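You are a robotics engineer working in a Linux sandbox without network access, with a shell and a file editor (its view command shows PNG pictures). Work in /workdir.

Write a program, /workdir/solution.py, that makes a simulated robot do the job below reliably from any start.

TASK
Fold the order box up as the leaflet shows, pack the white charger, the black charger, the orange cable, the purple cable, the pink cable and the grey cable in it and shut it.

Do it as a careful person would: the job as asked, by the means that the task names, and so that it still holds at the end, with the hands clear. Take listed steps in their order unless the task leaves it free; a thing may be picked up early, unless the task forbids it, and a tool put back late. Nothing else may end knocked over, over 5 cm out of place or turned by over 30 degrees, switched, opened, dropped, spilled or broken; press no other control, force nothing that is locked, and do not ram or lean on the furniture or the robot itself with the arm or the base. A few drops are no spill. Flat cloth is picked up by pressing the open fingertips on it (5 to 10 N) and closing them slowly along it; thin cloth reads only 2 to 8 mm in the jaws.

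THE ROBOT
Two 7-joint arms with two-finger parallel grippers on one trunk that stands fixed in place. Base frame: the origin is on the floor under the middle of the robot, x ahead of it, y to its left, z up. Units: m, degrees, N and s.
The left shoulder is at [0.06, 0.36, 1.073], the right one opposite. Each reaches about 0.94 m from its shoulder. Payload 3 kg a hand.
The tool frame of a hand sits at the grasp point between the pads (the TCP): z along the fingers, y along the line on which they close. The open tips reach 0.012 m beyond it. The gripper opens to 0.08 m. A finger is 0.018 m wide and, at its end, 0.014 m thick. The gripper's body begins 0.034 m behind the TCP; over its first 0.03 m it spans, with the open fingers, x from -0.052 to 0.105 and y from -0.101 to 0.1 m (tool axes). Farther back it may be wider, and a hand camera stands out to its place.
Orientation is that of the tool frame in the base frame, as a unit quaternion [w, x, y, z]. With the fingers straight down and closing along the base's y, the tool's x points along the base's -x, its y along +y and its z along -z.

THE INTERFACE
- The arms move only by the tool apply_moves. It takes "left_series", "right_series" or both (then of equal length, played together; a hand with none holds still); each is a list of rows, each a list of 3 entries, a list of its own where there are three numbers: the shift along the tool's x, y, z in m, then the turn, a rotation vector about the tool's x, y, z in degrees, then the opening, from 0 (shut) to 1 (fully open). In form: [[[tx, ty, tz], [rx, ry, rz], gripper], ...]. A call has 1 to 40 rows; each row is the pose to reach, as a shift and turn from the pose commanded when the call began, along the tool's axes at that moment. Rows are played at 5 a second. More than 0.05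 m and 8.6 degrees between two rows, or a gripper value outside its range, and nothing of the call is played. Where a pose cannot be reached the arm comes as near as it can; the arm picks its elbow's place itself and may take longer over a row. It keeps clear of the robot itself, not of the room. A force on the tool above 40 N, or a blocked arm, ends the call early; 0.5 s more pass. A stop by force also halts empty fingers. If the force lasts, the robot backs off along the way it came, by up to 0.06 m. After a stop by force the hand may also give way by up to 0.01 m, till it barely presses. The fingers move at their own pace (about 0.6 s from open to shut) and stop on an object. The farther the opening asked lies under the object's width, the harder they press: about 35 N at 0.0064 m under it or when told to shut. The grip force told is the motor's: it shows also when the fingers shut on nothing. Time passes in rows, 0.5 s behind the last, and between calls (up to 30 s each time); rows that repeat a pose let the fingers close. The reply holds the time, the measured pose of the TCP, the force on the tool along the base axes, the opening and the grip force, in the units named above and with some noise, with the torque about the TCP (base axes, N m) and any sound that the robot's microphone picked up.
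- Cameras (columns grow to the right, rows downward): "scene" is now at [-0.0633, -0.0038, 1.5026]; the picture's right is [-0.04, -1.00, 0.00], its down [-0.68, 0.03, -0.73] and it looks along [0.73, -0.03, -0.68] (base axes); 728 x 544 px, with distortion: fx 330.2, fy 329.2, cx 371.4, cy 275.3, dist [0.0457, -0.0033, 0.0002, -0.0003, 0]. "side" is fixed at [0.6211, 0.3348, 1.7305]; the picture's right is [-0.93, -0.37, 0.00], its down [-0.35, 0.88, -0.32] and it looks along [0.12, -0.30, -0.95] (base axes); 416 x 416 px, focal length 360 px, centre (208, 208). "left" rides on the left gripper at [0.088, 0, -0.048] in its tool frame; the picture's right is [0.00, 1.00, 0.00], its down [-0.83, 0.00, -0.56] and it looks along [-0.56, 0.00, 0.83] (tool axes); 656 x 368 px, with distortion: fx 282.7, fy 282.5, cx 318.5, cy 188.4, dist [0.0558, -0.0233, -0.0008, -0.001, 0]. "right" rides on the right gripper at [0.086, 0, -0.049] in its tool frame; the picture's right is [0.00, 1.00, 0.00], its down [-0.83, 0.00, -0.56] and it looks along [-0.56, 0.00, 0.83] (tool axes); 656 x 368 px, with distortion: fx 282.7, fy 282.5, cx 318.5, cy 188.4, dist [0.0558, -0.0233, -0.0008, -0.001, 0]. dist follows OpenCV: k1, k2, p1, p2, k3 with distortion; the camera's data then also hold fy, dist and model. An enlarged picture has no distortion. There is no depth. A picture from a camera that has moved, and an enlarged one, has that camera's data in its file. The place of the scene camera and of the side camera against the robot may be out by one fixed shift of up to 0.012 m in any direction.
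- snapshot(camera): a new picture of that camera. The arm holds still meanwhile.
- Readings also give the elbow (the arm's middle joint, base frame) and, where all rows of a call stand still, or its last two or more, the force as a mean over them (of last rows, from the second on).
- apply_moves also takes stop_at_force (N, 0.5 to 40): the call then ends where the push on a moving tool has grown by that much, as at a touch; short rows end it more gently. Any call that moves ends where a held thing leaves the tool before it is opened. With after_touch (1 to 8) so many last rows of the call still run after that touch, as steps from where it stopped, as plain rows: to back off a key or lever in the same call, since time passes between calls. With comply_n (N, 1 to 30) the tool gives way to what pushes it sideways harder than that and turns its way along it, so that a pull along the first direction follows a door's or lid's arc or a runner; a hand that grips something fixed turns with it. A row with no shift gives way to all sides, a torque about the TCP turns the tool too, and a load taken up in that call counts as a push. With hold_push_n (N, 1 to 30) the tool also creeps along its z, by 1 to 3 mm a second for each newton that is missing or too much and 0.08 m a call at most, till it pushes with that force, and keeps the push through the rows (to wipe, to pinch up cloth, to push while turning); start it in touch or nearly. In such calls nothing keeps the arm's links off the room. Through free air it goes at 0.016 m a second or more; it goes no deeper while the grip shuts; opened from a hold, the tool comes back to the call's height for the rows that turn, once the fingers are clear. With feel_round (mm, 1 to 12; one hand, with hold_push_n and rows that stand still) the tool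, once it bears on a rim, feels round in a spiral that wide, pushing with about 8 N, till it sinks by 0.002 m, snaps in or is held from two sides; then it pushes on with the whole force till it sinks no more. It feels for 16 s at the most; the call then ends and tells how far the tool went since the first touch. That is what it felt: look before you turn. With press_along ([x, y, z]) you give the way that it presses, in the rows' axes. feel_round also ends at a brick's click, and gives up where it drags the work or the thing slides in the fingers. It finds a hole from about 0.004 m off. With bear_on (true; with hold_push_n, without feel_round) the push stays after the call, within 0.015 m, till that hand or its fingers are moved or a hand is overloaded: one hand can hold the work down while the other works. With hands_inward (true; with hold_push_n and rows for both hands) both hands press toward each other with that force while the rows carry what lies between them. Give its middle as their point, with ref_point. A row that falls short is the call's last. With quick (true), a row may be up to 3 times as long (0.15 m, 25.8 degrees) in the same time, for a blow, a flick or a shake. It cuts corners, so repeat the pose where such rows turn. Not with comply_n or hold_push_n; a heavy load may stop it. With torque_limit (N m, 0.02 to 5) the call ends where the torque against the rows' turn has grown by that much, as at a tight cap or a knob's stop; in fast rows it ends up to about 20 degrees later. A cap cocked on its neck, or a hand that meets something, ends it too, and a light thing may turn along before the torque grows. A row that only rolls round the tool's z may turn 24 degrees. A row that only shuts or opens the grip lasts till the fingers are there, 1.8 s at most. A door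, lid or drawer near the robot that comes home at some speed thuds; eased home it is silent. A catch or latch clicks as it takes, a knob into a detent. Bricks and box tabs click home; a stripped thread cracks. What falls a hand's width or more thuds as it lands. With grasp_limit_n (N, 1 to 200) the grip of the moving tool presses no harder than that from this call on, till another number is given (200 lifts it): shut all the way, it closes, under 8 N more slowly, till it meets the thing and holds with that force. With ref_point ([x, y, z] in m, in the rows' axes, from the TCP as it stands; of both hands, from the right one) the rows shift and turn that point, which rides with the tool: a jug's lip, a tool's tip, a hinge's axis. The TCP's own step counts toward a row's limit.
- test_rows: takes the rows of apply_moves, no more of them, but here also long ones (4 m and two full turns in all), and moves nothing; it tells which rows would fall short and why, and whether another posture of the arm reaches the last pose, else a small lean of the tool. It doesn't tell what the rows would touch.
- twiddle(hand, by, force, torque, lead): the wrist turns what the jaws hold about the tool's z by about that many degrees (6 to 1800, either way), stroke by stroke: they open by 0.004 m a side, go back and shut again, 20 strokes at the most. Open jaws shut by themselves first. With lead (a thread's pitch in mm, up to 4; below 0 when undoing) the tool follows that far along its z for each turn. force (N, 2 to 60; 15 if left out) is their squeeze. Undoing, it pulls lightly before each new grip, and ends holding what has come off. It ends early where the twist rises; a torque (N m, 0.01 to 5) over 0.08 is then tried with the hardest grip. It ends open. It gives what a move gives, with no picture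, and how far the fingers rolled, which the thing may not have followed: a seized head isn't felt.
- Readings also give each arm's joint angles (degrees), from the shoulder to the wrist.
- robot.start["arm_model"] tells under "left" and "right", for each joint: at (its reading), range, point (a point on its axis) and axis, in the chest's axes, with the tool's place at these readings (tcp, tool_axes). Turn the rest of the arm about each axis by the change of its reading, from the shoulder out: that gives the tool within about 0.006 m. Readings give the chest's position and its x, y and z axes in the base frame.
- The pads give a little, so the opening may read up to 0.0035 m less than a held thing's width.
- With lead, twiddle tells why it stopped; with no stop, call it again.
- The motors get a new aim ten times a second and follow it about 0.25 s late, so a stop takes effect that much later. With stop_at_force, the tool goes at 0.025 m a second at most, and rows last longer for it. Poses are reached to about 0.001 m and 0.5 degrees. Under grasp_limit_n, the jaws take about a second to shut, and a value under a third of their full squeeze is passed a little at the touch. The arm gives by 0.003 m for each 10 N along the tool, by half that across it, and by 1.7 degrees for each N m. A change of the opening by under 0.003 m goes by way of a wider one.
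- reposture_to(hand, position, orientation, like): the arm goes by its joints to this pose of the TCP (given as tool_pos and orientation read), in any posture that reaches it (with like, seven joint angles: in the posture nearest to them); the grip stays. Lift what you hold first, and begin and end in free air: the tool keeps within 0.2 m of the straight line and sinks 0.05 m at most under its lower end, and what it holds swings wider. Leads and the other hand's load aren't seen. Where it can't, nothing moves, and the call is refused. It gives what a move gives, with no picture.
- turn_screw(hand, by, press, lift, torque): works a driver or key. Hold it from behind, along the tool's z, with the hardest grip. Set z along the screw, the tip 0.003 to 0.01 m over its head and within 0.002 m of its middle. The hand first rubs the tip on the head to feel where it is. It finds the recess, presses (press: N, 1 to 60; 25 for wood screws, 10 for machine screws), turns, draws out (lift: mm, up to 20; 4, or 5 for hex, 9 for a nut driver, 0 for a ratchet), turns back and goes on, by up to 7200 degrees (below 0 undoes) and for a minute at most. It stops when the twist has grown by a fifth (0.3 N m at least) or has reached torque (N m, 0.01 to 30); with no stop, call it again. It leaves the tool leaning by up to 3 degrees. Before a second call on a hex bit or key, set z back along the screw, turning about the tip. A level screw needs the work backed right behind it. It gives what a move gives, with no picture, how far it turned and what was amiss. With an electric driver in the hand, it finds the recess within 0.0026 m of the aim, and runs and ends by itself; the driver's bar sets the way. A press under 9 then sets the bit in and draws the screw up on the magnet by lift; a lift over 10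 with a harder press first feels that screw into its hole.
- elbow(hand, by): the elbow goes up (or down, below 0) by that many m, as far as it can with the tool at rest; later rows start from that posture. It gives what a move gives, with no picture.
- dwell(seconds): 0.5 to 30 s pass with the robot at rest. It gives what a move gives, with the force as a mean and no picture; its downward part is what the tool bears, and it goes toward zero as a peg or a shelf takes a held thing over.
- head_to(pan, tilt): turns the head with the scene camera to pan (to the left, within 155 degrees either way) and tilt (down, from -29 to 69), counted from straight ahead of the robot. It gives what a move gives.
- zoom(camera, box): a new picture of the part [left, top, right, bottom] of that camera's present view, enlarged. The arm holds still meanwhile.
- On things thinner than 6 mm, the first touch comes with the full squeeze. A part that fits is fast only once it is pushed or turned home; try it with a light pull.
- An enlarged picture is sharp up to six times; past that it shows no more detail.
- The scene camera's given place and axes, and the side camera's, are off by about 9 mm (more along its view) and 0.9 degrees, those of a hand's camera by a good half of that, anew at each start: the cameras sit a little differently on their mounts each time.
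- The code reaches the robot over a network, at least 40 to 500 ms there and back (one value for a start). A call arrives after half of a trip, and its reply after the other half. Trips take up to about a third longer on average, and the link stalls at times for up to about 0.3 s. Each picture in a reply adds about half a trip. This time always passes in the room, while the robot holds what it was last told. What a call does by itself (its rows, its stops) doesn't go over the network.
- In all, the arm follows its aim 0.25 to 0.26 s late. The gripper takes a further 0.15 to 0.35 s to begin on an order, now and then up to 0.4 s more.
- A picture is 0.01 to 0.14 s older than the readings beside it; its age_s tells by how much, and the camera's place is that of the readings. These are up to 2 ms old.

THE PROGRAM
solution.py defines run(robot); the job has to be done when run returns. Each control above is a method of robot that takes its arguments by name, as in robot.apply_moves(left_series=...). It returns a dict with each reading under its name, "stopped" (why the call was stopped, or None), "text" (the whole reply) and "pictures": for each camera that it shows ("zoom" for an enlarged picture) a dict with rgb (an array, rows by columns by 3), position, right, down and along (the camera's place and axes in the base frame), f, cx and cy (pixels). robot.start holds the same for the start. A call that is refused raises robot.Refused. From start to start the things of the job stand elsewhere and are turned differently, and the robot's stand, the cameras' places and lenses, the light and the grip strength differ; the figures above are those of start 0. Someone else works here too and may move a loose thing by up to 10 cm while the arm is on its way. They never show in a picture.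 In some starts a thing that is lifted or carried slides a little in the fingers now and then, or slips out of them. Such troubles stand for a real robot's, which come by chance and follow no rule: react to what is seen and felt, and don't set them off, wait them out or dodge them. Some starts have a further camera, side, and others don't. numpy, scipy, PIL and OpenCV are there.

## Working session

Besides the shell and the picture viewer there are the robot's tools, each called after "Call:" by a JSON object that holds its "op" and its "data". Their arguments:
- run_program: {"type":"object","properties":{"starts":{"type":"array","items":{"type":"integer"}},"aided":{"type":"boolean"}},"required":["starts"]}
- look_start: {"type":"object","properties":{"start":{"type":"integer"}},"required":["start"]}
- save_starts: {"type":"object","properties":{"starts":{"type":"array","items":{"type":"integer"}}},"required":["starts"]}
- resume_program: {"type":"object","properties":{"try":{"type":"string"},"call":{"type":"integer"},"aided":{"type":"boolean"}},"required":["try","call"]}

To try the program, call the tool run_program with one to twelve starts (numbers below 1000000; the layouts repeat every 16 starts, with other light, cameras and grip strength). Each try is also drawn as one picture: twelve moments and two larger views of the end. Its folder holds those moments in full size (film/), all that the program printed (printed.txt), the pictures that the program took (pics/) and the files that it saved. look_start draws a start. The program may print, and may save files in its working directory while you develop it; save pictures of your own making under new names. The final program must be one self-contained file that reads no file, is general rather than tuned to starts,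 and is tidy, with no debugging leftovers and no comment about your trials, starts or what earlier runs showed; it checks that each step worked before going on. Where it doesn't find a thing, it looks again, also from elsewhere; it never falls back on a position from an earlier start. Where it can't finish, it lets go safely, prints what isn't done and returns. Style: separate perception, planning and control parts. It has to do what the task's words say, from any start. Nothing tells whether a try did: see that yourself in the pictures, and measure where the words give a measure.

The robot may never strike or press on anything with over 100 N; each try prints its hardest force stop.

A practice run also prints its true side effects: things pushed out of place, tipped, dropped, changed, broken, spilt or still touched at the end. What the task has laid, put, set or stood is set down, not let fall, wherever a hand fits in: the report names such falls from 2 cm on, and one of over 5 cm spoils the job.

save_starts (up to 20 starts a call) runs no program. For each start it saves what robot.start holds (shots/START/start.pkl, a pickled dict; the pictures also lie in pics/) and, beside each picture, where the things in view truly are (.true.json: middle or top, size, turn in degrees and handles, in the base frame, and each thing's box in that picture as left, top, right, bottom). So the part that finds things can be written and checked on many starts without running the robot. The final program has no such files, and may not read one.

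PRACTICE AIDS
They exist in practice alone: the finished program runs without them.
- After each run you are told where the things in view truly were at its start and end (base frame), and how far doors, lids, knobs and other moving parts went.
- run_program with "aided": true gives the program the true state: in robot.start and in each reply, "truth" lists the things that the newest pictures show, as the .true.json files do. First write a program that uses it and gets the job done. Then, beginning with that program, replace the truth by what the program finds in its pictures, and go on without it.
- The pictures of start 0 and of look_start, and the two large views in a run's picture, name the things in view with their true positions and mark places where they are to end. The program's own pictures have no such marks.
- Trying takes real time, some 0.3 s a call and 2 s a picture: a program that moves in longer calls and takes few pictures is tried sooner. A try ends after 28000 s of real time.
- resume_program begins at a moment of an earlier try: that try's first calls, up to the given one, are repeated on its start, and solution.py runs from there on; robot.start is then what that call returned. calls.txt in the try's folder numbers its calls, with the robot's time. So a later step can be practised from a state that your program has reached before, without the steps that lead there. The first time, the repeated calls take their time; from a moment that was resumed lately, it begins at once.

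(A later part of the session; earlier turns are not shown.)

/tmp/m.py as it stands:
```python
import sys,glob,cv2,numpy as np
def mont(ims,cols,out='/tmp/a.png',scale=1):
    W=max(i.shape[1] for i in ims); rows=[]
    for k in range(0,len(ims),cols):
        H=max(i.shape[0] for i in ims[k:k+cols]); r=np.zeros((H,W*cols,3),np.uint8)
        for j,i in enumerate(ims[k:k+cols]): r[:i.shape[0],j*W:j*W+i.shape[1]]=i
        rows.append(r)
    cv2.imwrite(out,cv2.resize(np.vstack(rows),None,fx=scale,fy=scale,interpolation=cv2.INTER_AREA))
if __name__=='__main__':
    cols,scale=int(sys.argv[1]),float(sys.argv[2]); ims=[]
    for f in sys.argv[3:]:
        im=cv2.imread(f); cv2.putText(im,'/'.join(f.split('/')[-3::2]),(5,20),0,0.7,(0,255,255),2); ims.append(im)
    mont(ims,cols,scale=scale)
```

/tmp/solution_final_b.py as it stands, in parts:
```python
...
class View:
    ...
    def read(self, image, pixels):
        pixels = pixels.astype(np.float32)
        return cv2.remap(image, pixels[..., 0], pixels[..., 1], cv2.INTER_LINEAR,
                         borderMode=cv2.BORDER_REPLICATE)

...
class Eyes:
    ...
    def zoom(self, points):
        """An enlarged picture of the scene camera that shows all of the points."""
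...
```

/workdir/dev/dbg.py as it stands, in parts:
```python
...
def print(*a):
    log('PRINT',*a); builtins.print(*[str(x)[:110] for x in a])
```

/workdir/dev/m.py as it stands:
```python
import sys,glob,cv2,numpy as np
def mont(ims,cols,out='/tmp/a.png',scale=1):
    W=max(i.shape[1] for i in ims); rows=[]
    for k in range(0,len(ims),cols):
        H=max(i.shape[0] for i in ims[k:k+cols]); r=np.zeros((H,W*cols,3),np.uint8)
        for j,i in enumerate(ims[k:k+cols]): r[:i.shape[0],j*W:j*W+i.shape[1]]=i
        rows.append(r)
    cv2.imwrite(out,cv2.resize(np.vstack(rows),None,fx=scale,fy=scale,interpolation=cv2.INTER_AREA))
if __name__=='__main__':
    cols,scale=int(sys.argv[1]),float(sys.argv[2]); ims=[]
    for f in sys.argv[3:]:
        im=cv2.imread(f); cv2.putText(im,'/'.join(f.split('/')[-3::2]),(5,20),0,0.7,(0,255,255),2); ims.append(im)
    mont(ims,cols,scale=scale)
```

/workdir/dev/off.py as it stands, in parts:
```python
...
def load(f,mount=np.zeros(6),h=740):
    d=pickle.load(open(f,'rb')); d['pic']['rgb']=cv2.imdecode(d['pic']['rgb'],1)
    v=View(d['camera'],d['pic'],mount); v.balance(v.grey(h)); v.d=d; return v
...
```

View /workdir/runs/072_start402/film.png

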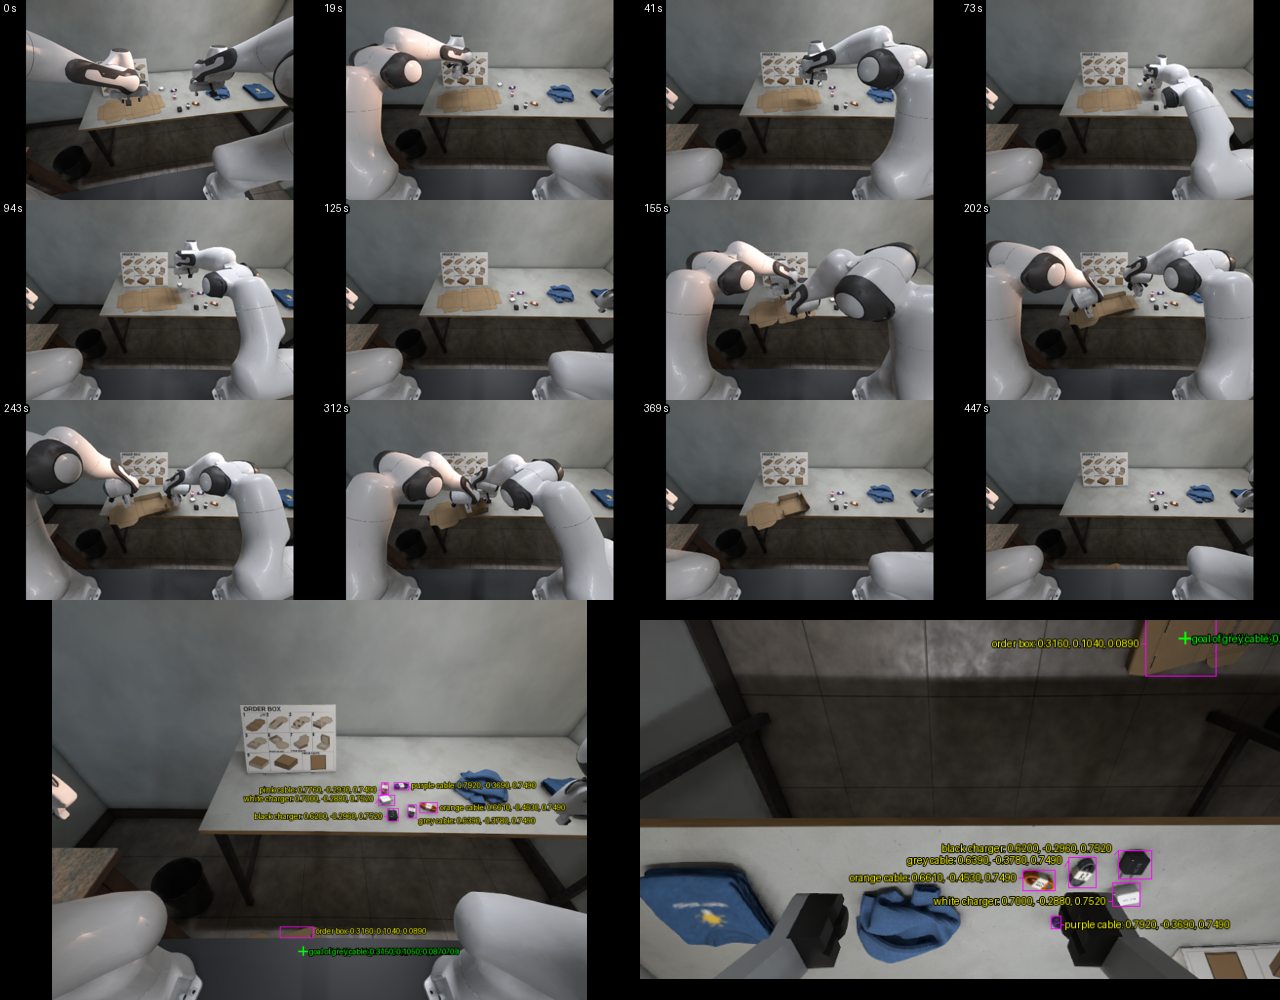

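```bash
cd /workdir && cmp solution.py /tmp/solution_final_b.py && cat > solution.py <<'EOF'
def run(robot):
    print(robot.start['text'])
    for c in ("left","right"):
        robot.snapshot(camera=c)
    robot.zoom(camera="scene", box=[180,180,420,360])
EOF
cat dev/mk; cat dev/ends.py
```

```text
#!/usr/bin/env python3
# mk [final] [x=extra] [from=RUN:CALL] [stop=title]
import sys,glob,os,base64,zlib,subprocess
os.chdir('/workdir'); o=dict(a.split('=',1) if '=' in a else (a,1) for a in sys.argv[1:])
s=''.join(open(f).read() for f in sorted(glob.glob('src/*.py')))
if 'final' not in o:
    s+=open('dev/dbg.py').read()
    if 'from' in o:
        r,c=o['from'].split(':'); s+='STATE=%r\n'%base64.b64encode(zlib.compress(open(f'runs/{r}/st{int(c):03d}.pk','rb').read()))
    if 'stop' in o: s+='STOP=%r\n'%o['stop']
    if 'x' in o: s+=open(f"dev/{o['x']}.py").read()
open('solution.py','w').write(s); compile(s,'solution.py','exec')
subprocess.run('python3 -m pyflakes solution.py 2>/dev/null | grep -v redefinition | head',shell=True)
import sys,glob,cv2,json,numpy as np
sys.path.insert(0,'/workdir/dev'); from m import mont
ims=[]
for r in sorted(sum((glob.glob(f'/workdir/runs/{a}_*') for a in sys.argv[1:]),[])):
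    ins=[f for f in sorted(glob.glob(r+'/pics/*_right.json')) if (lambda j:j['along'][2]<-0.8 and abs(j['position'][1]-0.07)<0.06 and 0.94<j['position'][2]<0.99)(json.load(open(f)))]
    a=cv2.imread(ins[-1].replace('.json','.png'))[10:270,190:470]
    b=cv2.resize(cv2.imread(sorted(glob.glob(r+'/pics/*_zoom.png'))[-1]),(348,260),interpolation=cv2.INTER_AREA)
    im=np.hstack([a,b]); cv2.putText(im,r.split('start')[-1],(5,20),0,0.7,(0,255,255),2); ims.append(im)
mont(ims,2 if len(ims)<9 else 3,scale=1 if len(ims)<9 else 0.85)
```

Call:
{"op": "resume_program", "data": {"try": "072_start402", "call": 103}}

```text
start 402: the program ran to its end; ended at 314 s after 3 calls; force stops 0; side effects: order box inner is still touched; order box right side is still touched; order box right back ear is still touched; order box left side is still touched; order box left back ear is still touched; picture: runs/073_start402/film.png
truly, at the start (base frame, m): order box middle [0.726, 0.013, 0.741], turned 8.0 degrees; white charger middle [0.91, -0.201, 0.752], turned -64.0 degrees; order box inside top [0.725, 0.014, 0.743], turned 8.0 degrees; black charger middle [0.62, -0.296, 0.752], turned -2.0 degrees; orange cable middle [0.661, -0.453, 0.749], turned -118.0 degrees; purple cable middle [0.867, -0.306, 0.749], turned -79.0 degrees; pink cable middle [0.776, -0.293, 0.749], turned 168.0 degrees; grey cable middle [0.639, -0.378, 0.749], turned 163.0 degrees; order box left back ear middle [0.595, 0.106, 0.741], turned to 0.0 degrees (shut 90.0, open 0.0); order box left side middle [0.61, -0.004, 0.741], turned to 0.0 degrees (shut 90.0, open 0.0); order box left lid wing middle [0.589, 0.217, 0.741], turned to 0.0 degrees (shut 90.0, open 0.0); order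 box left front ear middle [0.626, -0.115, 0.741], turned to -0.0 degrees (shut 90.0, open 0.0); order box back wall middle [0.71, 0.123, 0.741], turned to -0.0 degrees (shut 90.0, open 0.0); order box lid middle [0.695, 0.229, 0.741], turned to 0.0 degrees (shut 90.0, open 0.0); order box front wall middle [0.742, -0.098, 0.741], turned to -0.0 degrees (shut 90.0, open 0.0); order box wall top middle [0.746, -0.126, 0.741], turned to -0.0 degrees (shut 90.0, open 0.0)
truly, at the end (base frame, m): order box middle [0.627, 0.044, 0.741], turned 21.0 degrees; white charger middle [0.7, -0.288, 0.752], turned -71.0 degrees; order box inside top [0.627, 0.046, 0.743], turned 21.0 degrees; black charger middle [0.62, -0.296, 0.752], turned -2.0 degrees; orange cable middle [0.661, -0.453, 0.749], turned -118.0 degrees; purple cable middle [0.792, -0.369, 0.749], turned -83.0 degrees; pink cable middle [0.776, -0.293, 0.749], turned 168.0 degrees; grey cable middle [0.639, -0.378, 0.749], turned 163.0 degrees; order box wall top middle [0.657, -0.034, 0.793], turned to 70.7 degrees (shut 90.0, open 0.0); order box inner wall middle [0.647, -0.008, 0.79], turned to 27.3 degrees (shut 90.0, open 0.0); order box front wall middle [0.658, -0.037, 0.767], turned to 89.8 degrees (shut 90.0, open 0.0); order box back wall middle [0.587, 0.149, 0.741], turned to 0.2 degrees (shut 90.0, open 0.0); order box left front ear middle [0.596, -0.054, 0.768], turned to 95.5 degrees (shut 90.0, open 0.0); order box left back ear middle [0.538, 0.082, 0.768], turned to 124.0 degrees (shut 90.0, open 0.0); order box right back ear middle [0.671, 0.13, 0.768], turned to 130.8 degrees (shut 90.0, open 0.0); order box right front ear middle [0.716, -0.008, 0.768], turned to 95.3 degrees (shut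 90.0, open 0.0)
truly, parts that move: order box left back ear turns from 90 (shut) to 0 (open) degrees: 0 at the start, -2.9 to 133.4 on the way, 124 at the end; order box left side turns from 90 (shut) to 0 (open) degrees: 0 at the start, -0.1 to 86.1 on the way, 86.1 at the end; order box left lid wing turns from 90 (shut) to 0 (open) degrees: 0 at the start, 0 to 0 on the way, 0 at the end; order box left front ear turns from 90 (shut) to 0 (open) degrees: -0 at the start, -3 to 131.8 on the way, 95.5 at the end; order box back wall turns from 90 (shut) to 0 (open) degrees: -0 at the start, -0.4 to 0.2 on the way, 0.2 at the end; order box lid turns from 90 (shut) to 0 (open) degrees: 0 at the start, 0 to 0.4 on the way, 0 at the end; order box front wall turns from 90 (shut) to 0 (open) degrees: -0 at the start, -0.7 to 89.8 on the way, 89.8 at the end; order box wall top turns from 90 (shut) to 0 (open) degrees: -0 at the start, -0.2 to 71 on the way, 70.7 at the end
time_s: 312.3
left_tool_pos: [0.6074, 0.0942, 0.7576]
left_orientation: [0.044, 0.577, 0.815, -0.031]
left_force: [0.5, 2.1, 23.5]
left_ft_torque: [0.13, 0.39, -0.07]
left_finger_gap: 0.0
left_grip_force: 34.1
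left_joint angles: [36.2, 39.8, -9.5, 113.8, 25.3, 24.2, -64.4]
left_elbow: [0.2828, 0.2153, 1.2637]
right_tool_pos: [0.6482, -0.0247, 0.797]
right_orientation: [-0.023, -0.165, 0.977, 0.133]
right_force: [-2.1, -1.8, 6.8]
right_ft_torque: [0.17, 0.04, 0.01]
right_finger_gap: 0.0427
right_grip_force: 0.6
right_joint angles: [43.9, 46.0, -19.2, 95.2, 42.4, 45.7, -20.3]
right_elbow: [0.2825, -0.1833, 1.2358]
right joints allow a turn about the tool's z of: [140.0, -10.0]
chest position: [-0.0008, -0.0002, 1.0732]
chest axes: [[1.0, 0.0, 0.0006], [0.0, 1.0, 0.0001], [-0.0006, -0.0001, 1.0]]
head pan, tilt: [0.0, 45.0]
```

Call:
{"op": "resume_program", "data": {"try": "072_start402", "call": 104}}

```text
start 402: the program ran to its end; ended at 317 s after 3 calls; force stops 0; side effects: order box front is still touched; order box inner is still touched; order box right side is still touched; order box right back ear is still touched; order box left side is still touched; order box left back ear is still touched; picture: runs/074_start402/film.png
truly, at the start (base frame, m): order box middle [0.726, 0.013, 0.741], turned 8.0 degrees; white charger middle [0.91, -0.201, 0.752], turned -64.0 degrees; order box inside top [0.725, 0.014, 0.743], turned 8.0 degrees; black charger middle [0.62, -0.296, 0.752], turned -2.0 degrees; orange cable middle [0.661, -0.453, 0.749], turned -118.0 degrees; purple cable middle [0.867, -0.306, 0.749], turned -79.0 degrees; pink cable middle [0.776, -0.293, 0.749], turned 168.0 degrees; grey cable middle [0.639, -0.378, 0.749], turned 163.0 degrees; order box left back ear middle [0.595, 0.106, 0.741], turned to 0.0 degrees (shut 90.0, open 0.0); order box left side middle [0.61, -0.004, 0.741], turned to 0.0 degrees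 (shut 90.0, open 0.0); order box left lid wing middle [0.589, 0.217, 0.741], turned to 0.0 degrees (shut 90.0, open 0.0); order box left front ear middle [0.626, -0.115, 0.741], turned to -0.0 degrees (shut 90.0, open 0.0); order box back wall middle [0.71, 0.123, 0.741], turned to -0.0 degrees (shut 90.0, open 0.0); order box lid middle [0.695, 0.229, 0.741], turned to 0.0 degrees (shut 90.0, open 0.0); order box front wall middle [0.742, -0.098, 0.741], turned to -0.0 degrees (shut 90.0, open 0.0); order box wall top middle [0.746, -0.126, 0.741], turned to -0.0 degrees (shut 90.0, open 0.0)
truly, at the end (base frame, m): order box middle [0.627, 0.044, 0.741], turned 21.0 degrees; order box inside top [0.627, 0.046, 0.743], turned 21.0 degrees; orange cable middle [0.661, -0.453, 0.749], turned -118.0 degrees; purple cable middle [0.792, -0.369, 0.749], turned -83.0 degrees; grey cable middle [0.639, -0.378, 0.749], turned 163.0 degrees; order box wall top middle [0.657, -0.033, 0.793], turned to 62.9 degrees (shut 90.0, open 0.0); order box inner wall middle [0.648, -0.011, 0.781], turned to 59.6 degrees (shut 90.0, open 0.0); order box front wall middle [0.658, -0.037, 0.767], turned to 90.6 degrees (shut 90.0, open 0.0); order box back wall middle [0.587, 0.149, 0.741], turned to 0.2 degrees (shut 90.0, open 0.0); order box left front ear middle [0.596, -0.054, 0.768], turned to 94.2 degrees (shut 90.0, open 0.0); order box left back ear middle [0.538, 0.082, 0.768], turned to 124.0 degrees (shut 90.0, open 0.0); order box right front ear middle [0.716, -0.009, 0.768], turned to 94.2 degrees (shut 90.0, open 0.0); order box right back ear middle [0.671, 0.13, 0.768], turned to 130.8 degrees (shut 90.0, open 0.0); order box left side middle [0.54, 0.011, 0.767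], turned to 86.2 degrees (shut 90.0, open 0.0); order box right side middle [0.714, 0.077, 0.767], turned to 86.2 degrees (shut 90.0, open 0.0); order box lid middle [0.549, 0.248, 0.742], turned to -0.2 degrees (shut 90.0, open 0.0)
truly, parts that move: order box left back ear turns from 90 (shut) to 0 (open) degrees: 0 at the start, 0 to 124 on the way, 124 at the end; order box left side turns from 90 (shut) to 0 (open) degrees: 0 at the start, 0 to 86.2 on the way, 86.2 at the end; order box left lid wing turns from 90 (shut) to 0 (open) degrees: 0 at the start, 0 to 0 on the way, 0 at the end; order box left front ear turns from 90 (shut) to 0 (open) degrees: -0 at the start, -0 to 95.5 on the way, 94.2 at the end; order box back wall turns from 90 (shut) to 0 (open) degrees: -0 at the start, -0 to 0.2 on the way, 0.2 at the end; order box lid turns from 90 (shut) to 0 (open) degrees: 0 at the start, -0.2 to 0 on the way, -0.2 at the end; order box front wall turns from 90 (shut) to 0 (open) degrees: -0 at the start, -0 to 90.6 on the way, 90.6 at the end; order box wall top turns from 90 (shut) to 0 (open) degrees: -0 at the start, -0 to 71 on the way, 62.9 at the end
time_s: 315.4
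left_tool_pos: [0.6074, 0.0942, 0.7576]
left_orientation: [0.043, 0.577, 0.815, -0.03]
left_force: [0.1, 2.4, 23.4]
left_ft_torque: [0.19, 0.26, -0.09]
left_finger_gap: 0.0
left_grip_force: 34.1
left_joint angles: [36.2, 39.9, -9.5, 113.8, 25.2, 24.2, -64.4]
left_elbow: [0.2828, 0.2143, 1.2637]
right_tool_pos: [0.6493, -0.0268, 0.787]
right_orientation: [-0.02, -0.166, 0.978, 0.126]
right_force: [-1.2, -5.0, 6.3]
right_ft_torque: [-0.03, 0.01, 0.03]
right_finger_gap: 0.0344
right_grip_force: 2.9
right_joint angles: [53.4, 50.8, -31.1, 93.8, 53.3, 49.9, -25.2]
right_elbow: [0.2675, -0.1523, 1.2178]
right hand out of reach, approached as far as the arm can: row 5 (row 5: the arm would meet the other arm; short by 0.005 m and 2.0 degrees)
right joints allow a turn about the tool's z of: [90.0, -10.0]
chest position: [-0.0008, -0.0002, 1.0732]
chest axes: [[1.0, 0.0, 0.0006], [0.0, 1.0, 0.0001], [-0.0006, -0.0001, 1.0]]
head pan, tilt: [0.0, 45.0]
```

```bash
cd /workdir && cat dev/dbg.py; ls runs | tail -80 | tr '\n' ' '; ls runs/*/log.txt | tail -40 | tr '\n' ' '; f=$(ls runs/*/log.txt | tail -20 | head -1); sed -n 90,112p $f | cut -c1-330
```

```text
import builtins, pickle, time
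np.set_printoptions(precision=2,suppress=True,linewidth=220)
def log(*a):
    with open('log.txt','a') as f: builtins.print(*a,file=f)
SH={'left side':'LS','right side':'RS','left front ear':'LFE','right front ear':'RFE','left back ear':'LBE','right back ear':'RBE','front wall':'FW','wall top':'WT','inner wall':'IW','back wall':'BW','lid':'LID','left lid wing':'LW','right lid wing':'RW','lid flap':'FL'}
TRUTH={}
def note_truth(r):
    for t in r.get('truth') or []: TRUTH[t['name'].replace('order box ','')]=t
_call=Arms.call
COUNT=[0]
def dbg_call(self,control,**a):
    import sys
    r=_call(self,control,**a); note_truth(r); COUNT[0]+=1
    f=sys._getframe(1); names=[]
    while f is not None and len(names)<1:
        n=f.f_code.co_name
        if n not in('move','grip','call','reposture','snap','zoom','zoom_box','zoom_table','travel','feel','see_box','<listcomp>','<lambda>','run','<module>'): names.append(f'{n}:{f.f_lineno}')
        f=f.f_back
    t={x['name'].replace('order box ',''):x for x in r.get('truth') or []}
    s=' '.join(f"{SH[n]}={t[n]['now']:.0f}" for n in SH if n in t and abs(t[n]['now'])>1.5)
    bx=TRUTH.get('order box'); hs=''
    B=Frame(bx['centre'][0]*1000,bx['centre'][1]*1000,740,bx['yaw']) if bx else Frame(0,0,740)
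    if control in('snapshot','zoom'):
        key='zoom' if control=='zoom' else a['camera']
        p=dict(r['pictures'][key]); p['rgb']=cv2.imencode('.png',p['rgb'])[1]
        pickle.dump(dict(pic=p,camera=a['camera'],reply={k:v for k,v in self.reply.items() if k not in('pictures','truth','arm_model')},truth=dict(TRUTH),fresh=list(t),where=names),open(f"v{COUNT[0]:03d}_{a['camera']}.pkl",'wb'))
        hs=a['camera']
    else:
        for h in HANDS:
            F=self.force(h)
            if h+'_series' in a or a.get('hand')==h or np.linalg.norm(F)>2.5:
                hs+=f" {h[0]}:{','.join(f'{v:.0f}' for v in B.from_base(self.pose(h).p))} F{','.join(f'{v:.0f}' for v in B.R.T@F+0.0)} g{self.gap(h):.1f}"
                if control=='reposture_to' or JOINTS: hs+=' J'+','.join(f'{v:.0f}' for v in self.reply[h+"_joint angles"])
    box=f"B{B.xy[0]:.0f},{B.xy[1]:.0f},{B.yaw:.0f}"+(f" tilt{bx['tilt']}" if bx['tilt'] else '') if 'order box' in t else ''
    log(f"{COUNT[0]} t{self.reply['time_s']:.0f} {'<'.join(names)} {box} {s} |{hs}".replace('-0,','0,').replace('-0 ','0 '))
    extra=[l for l in r['text'].split('\n') if not l.startswith(('left_','right_','chest','head','time','left joints allow','stops so far','right joints allow'))]
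    if extra and control not in('snapshot','zoom'): log('    !!',[e[:220] for e in extra])
    return r
JOINTS=False
Arms.call=dbg_call
NM={('side',1):'right side',('side',-1):'left side',('wing',1):'right lid wing',('wing',-1):'left lid wing','back':'back wall','lid':'lid','flap':'lid flap','front':'front wall','rim':'wall top','inner':'inner wall',('ear',1,1):'right back ear',('ear',-1,1):'left back ear',('ear',1,-1):'right front ear',('ear',-1,-1):'left front ear'}
_fit=fit_box
def fit_box(views,box,hinges=(),*a,**k):
    b,q=_fit(views,box,hinges,*a,**k); t=TRUTH.get('order box'); e=''
    if t: e=f"err {((b.frame.xy-np.array(t['centre'][:2])*1000)@b.frame.R[:2,:2]).round(1)} {b.frame.yaw-t['yaw']:.1f}"
    log(f"    FIT {'+'.join(v.camera[0] for v in views)} q{q:.2f} {b.frame.origin.round(1)} {b.frame.yaw:.1f} {e}",' '.join(f"{SH[NM[h]]}:{b.folds[h]:.0f}/{TRUTH.get(NM[h],{}).get('now',-999):.0f}" for h in hinges))
    pickle.dump(dict(o=b.frame.origin,yaw=b.frame.yaw,folds=b.folds,prior=(box.frame.origin,box.frame.yaw,box.folds)),open(f'fit{COUNT[0]:03d}.pk','wb'))
    return b,q
_find=find_items
def find_items(view,names,*a,**k):
    f=_find(view,names,*a,**k); s=''
    for n in names:
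        if n not in f: s+=f' {n[:3]}:MISS'; continue
        it,sc=f[n]; t=TRUTH.get(n)
        s+=f" {n[:3]}{chr(84)*it.tipped}:{sc:.2f}"+(f"{(it.xy+8.5*towards(it.yaw)*bool(it.kind.prongs)-np.array(t['centre'][:2])*1000).round()}{wrap(it.yaw-t['yaw'],360 if it.kind.prongs else 180):.0f}" if t else f'{it.xy.round()}')
    if names: log('    ITEMS',view.camera[0]+'C'*(view.ground is CARD_GROUND),s)
    return f
_view=Eyes._view
def dbg_view(self,camera,picture):
    pickle.dump(dict(self.mounts,height=self.height),open('cal.pk','wb')); return _view(self,camera,picture)
Eyes._view=dbg_view

def plain(job):
    p=job.place; t=p.table
    return dict(count=COUNT[0],left=len(job.steps),title=job.steps[0][0],mounts=p.eyes.mounts,casts=p.eyes.casts,height=p.eyes.height,box=(p.box.frame.origin,p.box.frame.yaw,p.box.folds),
        items={n:tuple(i) for n,i in p.items.items()},packed=set(job.packer.packed),told={h:tuple(q) for h,q in p.arms.told.items()},
        table=None if t is None else (t.edge,t.room.astype(np.float16)),side=p.eyes.table_side,wide=p.eyes.wide and {k:v for k,v in p.eyes.wide.picture.items() if k!='rgb'},truth=TRUTH,
        extra={k:v for k,v in vars(job.folder).items() if k not in('place','arms','eyes')})
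_attempt=Job.attempt
def dbg_attempt(self,step):
    title=step.title
    log(f'== {title} @{COUNT[0]}'); pickle.dump(plain(self),open(f'st{COUNT[0]:03d}.pk','wb'))
    if STOP and title.startswith(STOP): raise SystemExit
    return _attempt(self,step)
Job.attempt=dbg_attempt
STATE=None; STOP=None
def restore(robot):
    import base64,zlib
    d=pickle.loads(zlib.decompress(base64.b64decode(STATE))); COUNT[0]=d['count']; TRUTH.update(d['truth'])
    def init(self,call):
        self.call=call; self.table_side=d.get('side'); self.mounts,self.casts,self.height=d['mounts'],d['casts'],d['height']
        self.wide=View('scene',dict(d['wide'],rgb=np.zeros((544,728,3))),self.mounts['scene'])
    Eyes.__init__=init
    job=Job(robot); p=job.place; titles=[t.title for t in job.steps]
    job.steps=job.steps[titles.index(d['title']):] if d['title'] in titles else job.steps[-d['left']:]
    p.box=Box(Frame(*d['box'][0],d['box'][1]),d['box'][2]); p.items={n:Item(*i) for n,i in d['items'].items()}
    job.packer.packed=set(d['packed']); p.items.update({n:Item(*i) for n,i in d['packed'].items()} if isinstance(d['packed'],dict) else {}); p.arms.told={h:Pose(*q) for h,q in d['told'].items()}
    vars(job.folder).update(d['extra'])
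    t=p.table=Table.__new__(Table); t.frame=Frame(0,0,d['height']); t.plan=Plan((440,1100),(-620,520),3.0); t.edge,t.room=d['table'][0],d['table'][1].astype(float)
    return job
def main(job): job.run()
def run(robot):
    note_truth(robot.start)
    try: main(restore(robot) if STATE else Job(robot))
    except SystemExit: pass
    except Exception as e:
        import traceback; log('CRASH',' < '.join(f'{f.name}:{f.lineno}' for f in traceback.extract_tb(e.__traceback__)[::-1][:4]),repr(e)[:200]); builtins.print('CRASH',str(e)[:80])
def test(arms,**paths):
    n=max(len(p) for p in paths.values())
    r=arms.robot.test_rows(**{h+'_series':[arms._relative(h,p[min(i,len(p)-1)]) for i in range(n)] for h,p in paths.items()})
    return r['text']
def print(*a):
    log('PRINT',*a); builtins.print(*[str(x)[:110] for x in a])
057_start16 057_start17 057_start19 057_start20 057_start21 057_start22 057_start23 057_start24 058_start21 059_start25 059_start26 059_start27 059_start28 059_start29 059_start30 059_start31 059_start35 060_start100 060_start101 060_start102 060_start103 060_start104 060_start96 060_start97 060_start98 061_start103 061_start97 062_start97 063_start97 064_start97 065_start105 065_start106 065_start107 065_start108 065_start109 065_start110 065_start111 065_start97 066_start208 066_start209 066_start210 066_start211 066_start212 066_start213 066_start214 066_start215 067_start210 068_start216 068_start217 068_start218 068_start219 068_start220 068_start221 069_start216 069_start218 069_start220 069_start222 069_start223 070_start216 070_start220 070_start222 070_start223 071_start328 071_start329 071_start330 071_start331 071_start332 071_start333 071_start334 071_start335 072_start400 072_start401 072_start402 072_start403 072_start404 072_start405 072_start406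 072_start407 073_start402 074_start402 runs/057_start22/log.txt runs/057_start23/log.txt runs/057_start24/log.txt runs/058_start21/log.txt runs/059_start25/log.txt runs/059_start26/log.txt runs/059_start27/log.txt runs/059_start28/log.txt runs/059_start29/log.txt runs/059_start30/log.txt runs/059_start31/log.txt runs/059_start35/log.txt runs/061_start103/log.txt runs/061_start97/log.txt runs/062_start97/log.txt runs/063_start97/log.txt runs/064_start97/log.txt runs/065_start105/log.txt runs/065_start106/log.txt runs/065_start107/log.txt runs/065_start108/log.txt runs/065_start109/log.txt runs/065_start110/log.txt runs/065_start111/log.txt runs/065_start97/log.txt runs/068_start216/log.txt runs/068_start217/log.txt runs/068_start218/log.txt runs/068_start219/log.txt runs/068_start220/log.txt runs/068_start221/log.txt runs/069_start216/log.txt runs/069_start218/log.txt runs/069_start220/log.txt runs/069_start222/log.txt runs/069_start223/log.txt runs/070_start216/log.txt runs/070_start220/log.txt runs/070_start222/log.txt runs/070_start223/log.txt 70 t182 pick:1663 B716,137,-11  | r:260,-284,18 F0,0,0 g79.8
71 t184 pick:1666 B716,137,-11  | r:260,-284,18 F0,0,0 g65.2
72 t185 pick:1667 B716,137,-11  | r:260,-285,49 F0,-1,-1 g65.2
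73 t189 bring:1674 B716,137,-11  | r:181,-520,48 F0,0,0 g65.2
74 t192 bring:1675 B716,137,-11  | r:182,-521,18 F-1,0,2 g65.2
75 t194 release:1681 B716,137,-11  | r:182,-520,17 F0,0,1 g80.0
76 t196 release:1684 B716,137,-11  | r:156,-484,69 F0,-1,0 g80.0
77 t203 park:1480 B716,137,-11  | r:-235,-816,312 F-1,0,0 g80.0
78 t204 park:1485 B716,137,-11  | r:-234,-816,312 F0,1,0 g80.0 J-16,-33,-27,150,-16,61,-30
79 t204 find_goods:1562 B716,137,-11  |scene
    ITEMS s  whi:0.62[-15.   8.]-180 bla:0.84[ 3. -0.]-2 ora:0.81[4. 0.]-1 pur:0.82[4. 1.]-1 pin:0.75[3. 2.]1 gre:0.83[2. 2.]-2
== lay out the blank @79
80 t214 slide_blank:1829 B716,137,-11  | l:-54,357,123 F0,0,0 g0.1 r:-110,-159,123 F0,1,0 g0.0
81 t214 slide_blank:1830 B716,137,-11  |left
82 t214 slide_blank:1830 B716,137,-11  |right
    FIT l+r q0.99 [716.4 138.7 740. ] -10.4 err [0.1 1.7] 0.6 
83 t217 slide_blank:1832 B716,137,-11  | l:-54,357,26 F0,0,0 g0.1 r:-111,-158,25 F0,1,1 g0.0
84 t220 slide_blank:1833 B716,138,-11  | l:-53,349,14 F1,5,0 g0.1 r:-110,-151,14 F-1,-4,1 g0.0
85 t228 slide_blank:1835 B633,44,17  | l:-56,349,13 F0,5,0 g0.1 r:-110,-151,13 F0,-6,1 g0.0
86 t230 slide_blank:1838 B633,44,17  | l:-56,356,21 F0,1,0 g0.1 r:-109,-159,21 F0,0,1 g0.0
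87 t232 blank_in_place:1841 B633,44,17  | l:-55,358,122 F0,0,0 g0.1 r:-107,-159,122 F0,0,0 g0.0
88 t232 blank_in_place:1842 B633,44,17  |left
89 t232 blank_in_place:1842 B633,44,17  |right
```

```bash
cd /workdir && python3 dev/m.py 2 0.9 runs/074_start402/pics/*_zoom.png $(ls runs/074_start402/film/* | tail -1) runs/074_start402/pics/*_left.png runs/074_start402/pics/*_right.png; ls runs/074_start402/pics
```

```text
137_left.json
137_left.png
138_right.json
138_right.png
139_zoom.json
139_zoom.png
```

View /tmp/a.png

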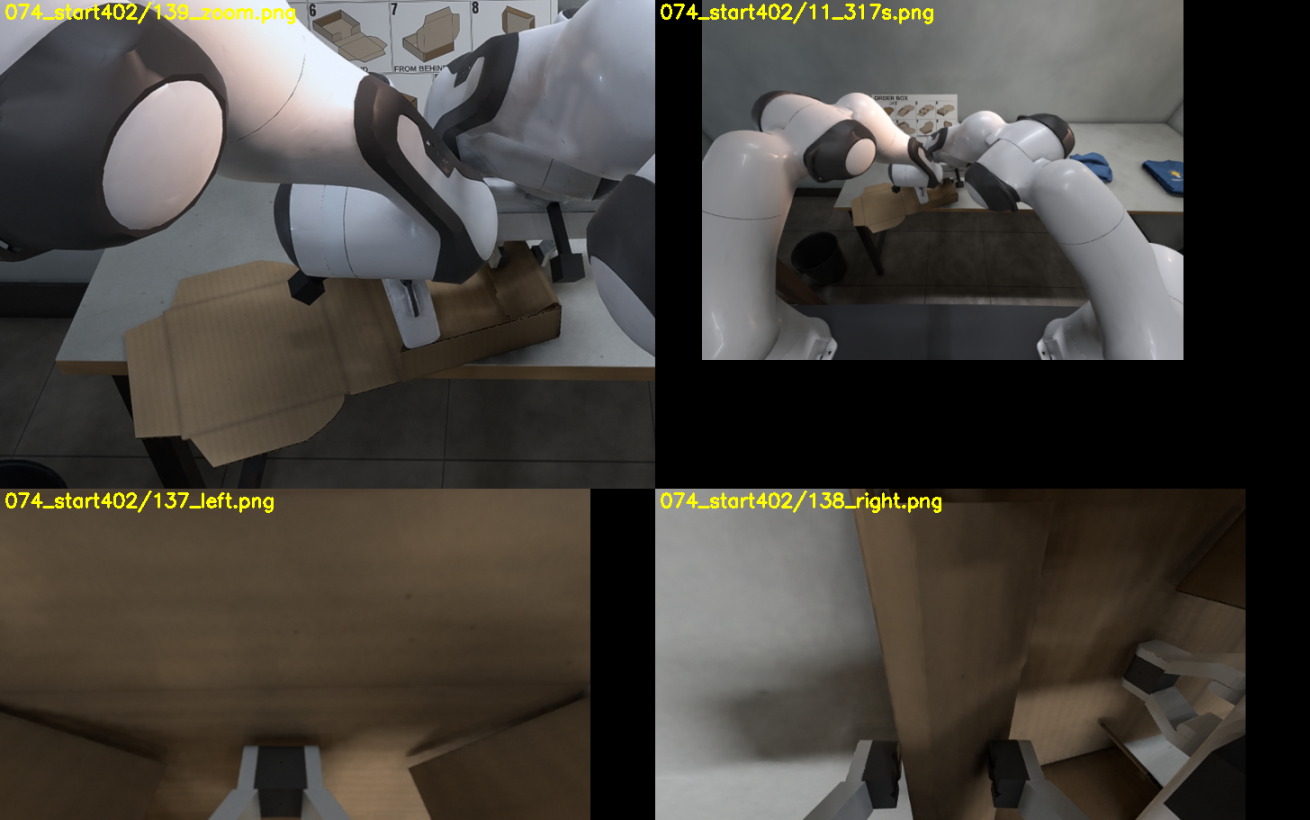

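```bash
cd /workdir && cat > /tmp/j.py <<'EOF'
import glob,pickle,re,numpy as np
for f in sorted(glob.glob('runs/05[5-9]*/log.txt')+glob.glob('runs/06*/log.txt')):
    t=open(f).read(); m=re.search(r'== fold the front wall @(\d+)',t)
    if not m: continue
    g=glob.glob(f.replace('log.txt',f'v{int(m.group(1)):03d}_*.pkl'))
    if not g: continue
    d=pickle.load(open(g[0],'rb')); r=d['reply']; b=d['truth'].get('order box')
    print(f[5:-8],np.round(r['left_joint angles']).astype(int),np.round(r['right_joint angles']).astype(int),np.round(r['left_tool_pos'],2), b and (b['centre'],b['yaw']), t.count('meet the other'))
EOF
python3 /tmp/j.py; grep -l "meet the other" runs/*/log.txt | tail; sed -n 95,97p runs/072_start402/calls.txt
```

```text
057_start16 [  6  17   8 134  15  24 -72] [-26  54  55  99 -41  52 -65] [0.57 0.22 0.85] ([0.623, 0.044, 0.742], 19.0) 0
057_start17 [ 23  18  -7 134  25  25 -77] [-123  -48  136   95   51   58 -118] [0.57 0.22 0.85] ([0.632, 0.044, 0.742], 19.0) 1
057_start19 [ 17  18  -2 133  22  26 -77] [-24  53  53  98 -39  51 -66] [0.58 0.22 0.85] ([0.63, 0.045, 0.742], 18.0) 0
057_start20 [ 25  17  -9 134  26  25 -79] [-26  53  54  99 -40  51 -66] [0.57 0.22 0.85] ([0.625, 0.043, 0.742], 19.0) 0
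057_start21 [ 16  17   0 134  20  24 -75] [-26  55  56  98 -43  53 -65] [0.57 0.22 0.85] ([0.627, 0.041, 0.742], 19.0) 0
057_start22 [ 12  17   3 134  18  24 -73] [-24  53  52  97 -39  51 -67] [0.57 0.22 0.85] ([0.629, 0.044, 0.742], 18.0) 0
057_start23 [ 18  17  -3 135  22  25 -76] [-22  50  49  98 -35  50 -68] [0.57 0.22 0.85] ([0.624, 0.046, 0.742], 19.0) 0
057_start24 [ 26  18 -11 133  27  26 -80] [-26  56  56  97 -43  54 -65] [0.58 0.22 0.85] ([0.631, 0.043, 0.742], 18.0) 0
059_start25 [ 22  18  -7 133  25  25 -78] [-22  52  50  96 -36  51 -69] [0.58 0.22 0.85] ([0.632, 0.044, 0.742], 19.0) 0
059_start26 [ 33  18 -17 134  30  27 -82] [-25  54  54  98 -41  52 -65] [0.57 0.22 0.85] ([0.624, 0.045, 0.742], 19.0) 0
059_start27 [ 22  18  -7 133  24  25 -78] [-28  61  61  95 -50  58 -63] [0.58 0.22 0.85] ([0.634, 0.046, 0.742], 19.0) 0
059_start28 [ 38  18 -22 134  34  27 -84] [-20  49  47  98 -32  48 -71] [0.57 0.22 0.85] ([0.627, 0.046, 0.742], 19.0) 0
059_start29 [  9  17   6 135  16  24 -72] [ 10  37  11  99   4  44 -92] [0.57 0.22 0.85] ([0.629, 0.045, 0.742], 19.0) 0
059_start30 [ 11  17   4 135  17  24 -73] [-21  50  48  99 -34  49 -68] [0.57 0.22 0.85] ([0.623, 0.044, 0.742], 19.0) 0
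059_start31 [ 22  17  -6 134  24  25 -78] [-30  61  62  97 -51  57 -60] [0.57 0.22 0.85] ([0.627, 0.045, 0.742], 18.0) 0
059_start35 [ 16  17  -1 134  21  24 -75] [-31  63  64  97 -53  58 -60] [0.57 0.22 0.85] ([0.627, 0.043, 0.742], 19.0) 0
064_start97 [ 16  18  -1 133  21  25 -77] [ 19  36   2 100  13  44 -96] [0.58 0.22 0.85] ([0.628, 0.041, 0.742], 19.0) 0
065_start105 [ 27  17 -11 134  28  25 -80] [-12  44  38  99 -21  46 -76] [0.57 0.22 0.85] ([0.628, 0.044, 0.742], 19.0) 0
065_start106 [ 15  18   1 134  20  25 -75] [  0  39  23  99  -6  44 -85] [0.58 0.22 0.85] ([0.632, 0.042, 0.741], 18.0) 0
065_start107 [ 25  18  -9 134  26  26 -79] [ -3  40  27 100 -10  44 -83] [0.57 0.22 0.85] ([0.626, 0.043, 0.742], 19.0) 0
065_start108 [ 21  18  -6 133  23  25 -77] [ -7  42  31  98 -15  45 -80] [0.58 0.22 0.85] ([0.632, 0.046, 0.742], 19.0) 0
065_start109 [ 16  17  -1 134  21  24 -75] [  0  39  23 100  -6  44 -86] [0.57 0.22 0.85] ([0.627, 0.046, 0.742], 19.0) 0
065_start110 [  5  17   9 135  14  23 -71] [  1  38  22 101  -5  43 -86] [0.57 0.22 0.85] ([0.623, 0.045, 0.742], 19.0) 0
065_start111 [ 30  18 -14 134  29  26 -82] [ -8  41  32 100 -15  44 -80] [0.57 0.22 0.85] ([0.626, 0.042, 0.742], 19.0) 0
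065_start97 [ 37  18 -21 134  33  27 -84] [-12  42  36 101 -19  44 -77] [0.57 0.22 0.85] ([0.623, 0.044, 0.742], 18.0) 0
068_start216 [ 28  18 -12 133  29  26 -81] [  4  38  18  99  -2  44 -88] [0.57 0.22 0.85] ([0.631, 0.043, 0.742], 19.0) 0
068_start217 [ 20  18  -5 133  23  26 -77] [-11  45  36  97 -20  47 -78] [0.58 0.22 0.85] ([0.635, 0.043, 0.742], 19.0) 0
068_start218 [  7  17   8 134  15  24 -71] [  0  39  22 100  -6  43 -86] [0.57 0.22 0.86] ([0.629, 0.044, 0.742], 18.0) 0
068_start219 [ 25  18  -9 134  27  25 -80] [ -3  40  27  99 -10  44 -83] [0.57 0.22 0.85] ([0.63, 0.042, 0.742], 19.0) 0
068_start220 [ 29  18 -13 134  28  26 -81] [  2  39  21  99  -5  44 -86] [0.57 0.22 0.85] ([0.628, 0.044, 0.742], 19.0) 0
068_start221 [ 18  17  -2 134  22  25 -76] [ -8  42  32  99 -16  45 -80] [0.57 0.22 0.85] ([0.629, 0.045, 0.742], 19.0) 0
069_start216 [ 28  18 -12 133  28  26 -80] [ 10  38  12  99   4  44 -91] [0.58 0.22 0.85] ([0.633, 0.041, 0.742], 19.0) 0
069_start218 [ 24  18  -9 133  26  26 -79] [  0  39  23 100  -6  43 -85] [0.58 0.22 0.85] ([0.63, 0.043, 0.742], 18.0) 0
069_start220 [ 27  18 -12 134  27  26 -80] [  5  38  18  99  -1  44 -89] [0.57 0.22 0.85] ([0.629, 0.045, 0.742], 19.0) 0
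069_start222 [ 14  17   0 134  20  24 -75] [  2  39  22  99  -5  44 -86] [0.57 0.22 0.85] ([0.628, 0.046, 0.742], 19.0) 0
069_start223 [ 27  18 -11 134  27  26 -79] [ -8  43  32  98 -16  45 -80] [0.57 0.22 0.85] ([0.631, 0.044, 0.742], 19.0) 0
runs/010_start2/log.txt
runs/013_start2/log.txt
runs/014_start2/log.txt
runs/015_start2/log.txt
runs/049_start2/log.txt
runs/050_start2/log.txt
runs/057_start17/log.txt
95 279.8 s snapshot
96 284.4 s apply_moves
97 289.5 s apply_moves
```

Call:
{"op": "resume_program", "data": {"try": "072_start402", "call": 93}}

```text
start 402: the program ran to its end; ended at 281 s after 3 calls; force stops 0; side effects: none; picture: runs/075_start402/film.png
truly, at the start (base frame, m): order box middle [0.726, 0.013, 0.741], turned 8.0 degrees; white charger middle [0.91, -0.201, 0.752], turned -64.0 degrees; order box inside top [0.725, 0.014, 0.743], turned 8.0 degrees; black charger middle [0.62, -0.296, 0.752], turned -2.0 degrees; orange cable middle [0.661, -0.453, 0.749], turned -118.0 degrees; purple cable middle [0.867, -0.306, 0.749], turned -79.0 degrees; pink cable middle [0.776, -0.293, 0.749], turned 168.0 degrees; grey cable middle [0.639, -0.378, 0.749], turned 163.0 degrees; order box left back ear middle [0.595, 0.106, 0.741], turned to 0.0 degrees (shut 90.0, open 0.0); order box left side middle [0.61, -0.004, 0.741], turned to 0.0 degrees (shut 90.0, open 0.0); order box left lid wing middle [0.589, 0.217, 0.741], turned to 0.0 degrees (shut 90.0, open 0.0); order box left front ear middle [0.626, -0.115, 0.741], turned to -0.0 degrees (shut 90.0, open 0.0); order box back wall middle [0.71, 0.123, 0.741], turned to -0.0 degrees (shut 90.0, open 0.0); order box lid middle [0.695, 0.229, 0.741], turned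 to 0.0 degrees (shut 90.0, open 0.0); order box front wall middle [0.742, -0.098, 0.741], turned to -0.0 degrees (shut 90.0, open 0.0); order box wall top middle [0.746, -0.126, 0.741], turned to -0.0 degrees (shut 90.0, open 0.0)
truly, at the end (base frame, m): order box middle [0.625, 0.044, 0.741], turned 20.0 degrees; white charger middle [0.7, -0.288, 0.752], turned -71.0 degrees; order box inside top [0.625, 0.046, 0.743], turned 20.0 degrees; black charger middle [0.62, -0.296, 0.752], turned -2.0 degrees; orange cable middle [0.661, -0.453, 0.749], turned -118.0 degrees; purple cable middle [0.792, -0.369, 0.749], turned -83.0 degrees; pink cable middle [0.776, -0.293, 0.749], turned 168.0 degrees; grey cable middle [0.639, -0.378, 0.749], turned 163.0 degrees; order box inner wall middle [0.682, -0.114, 0.741], turned to 0.1 degrees (shut 90.0, open 0.0); order box wall top middle [0.672, -0.088, 0.742], turned to -0.1 degrees (shut 90.0, open 0.0); order box lid middle [0.552, 0.249, 0.741], turned to 0.0 degrees (shut 90.0, open 0.0); order box front wall middle [0.663, -0.061, 0.742], turned to 0.0 degrees (shut 90.0, open 0.0); order box left front ear middle [0.587, -0.058, 0.774], turned to 89.8 degrees (shut 90.0, open 0.0); order box right front ear middle [0.719, -0.011, 0.773], turned to 89.9 degrees (shut 90.0, open 0.0); order box back wall middle [0.588, 0.149, 0.741], turned to -0.0 degrees (shut 90.0, open 0.0); order box right back ear middle [0.664, 0.147, 0.773], turned to 88.8 degrees (shut 90.0, open 0.0)
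truly, parts that move: order box left back ear turns from 90 (shut) to 0 (open) degrees: 0 at the start, -2.9 to 133.4 on the way, 90.5 at the end; order box left side turns from 90 (shut) to 0 (open) degrees: 0 at the start, -0.1 to 76.7 on the way, 74.3 at the end; order box left lid wing turns from 90 (shut) to 0 (open) degrees: 0 at the start, 0 to 0 on the way, 0 at the end; order box left front ear turns from 90 (shut) to 0 (open) degrees: -0 at the start, -3 to 131.8 on the way, 89.8 at the end; order box back wall turns from 90 (shut) to 0 (open) degrees: -0 at the start, -0.4 to 0.1 on the way, -0 at the end; order box lid turns from 90 (shut) to 0 (open) degrees: 0 at the start, 0 to 0.4 on the way, 0 at the end; order box front wall turns from 90 (shut) to 0 (open) degrees: -0 at the start, -0.7 to 0.1 on the way, 0 at the end; order box wall top turns from 90 (shut) to 0 (open) degrees: -0 at the start, -0.2 to 0.1 on the way, -0.1 at the end
time_s: 278.9
left_tool_pos: [0.5655, 0.2165, 0.8543]
left_orientation: [0.069, 0.581, 0.81, -0.05]
left_force: [0.4, -0.1, 0.5]
left_mean force: [-0.41, 0.11, 0.16]
left_ft_torque: [-0.05, 0.01, 0.01]
left_finger_gap: 0.0698
left_grip_force: 0.0
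left_joint angles: [29.1, 16.8, -12.8, 134.9, 27.8, 25.6, -79.1]
left_elbow: [0.2148, 0.2921, 1.3532]
right_tool_pos: [0.6757, -0.1071, 0.855]
right_orientation: [-0.052, 0.808, -0.582, -0.071]
right_force: [0.6, -0.4, -0.1]
right_mean force: [0.16, 0.03, 0.07]
right_ft_torque: [0.01, 0.0, -0.04]
right_finger_gap: 0.0703
right_grip_force: 0.2
right_joint angles: [19.1, 35.8, 1.6, 100.4, 13.3, 44.1, -97.7]
right_elbow: [0.2975, -0.2749, 1.2818]
left joints allow a turn about the tool's z of: [190.0, -220.0]
right joints allow a turn about the tool's z of: [240.0, -150.0]
chest position: [0.0, -0.0001, 1.0729]
chest axes: [[1.0, 0.0001, 0.0], [-0.0001, 1.0, 0.0], [0.0, 0.0, 1.0]]
head pan, tilt: [0.0, 45.0]
```

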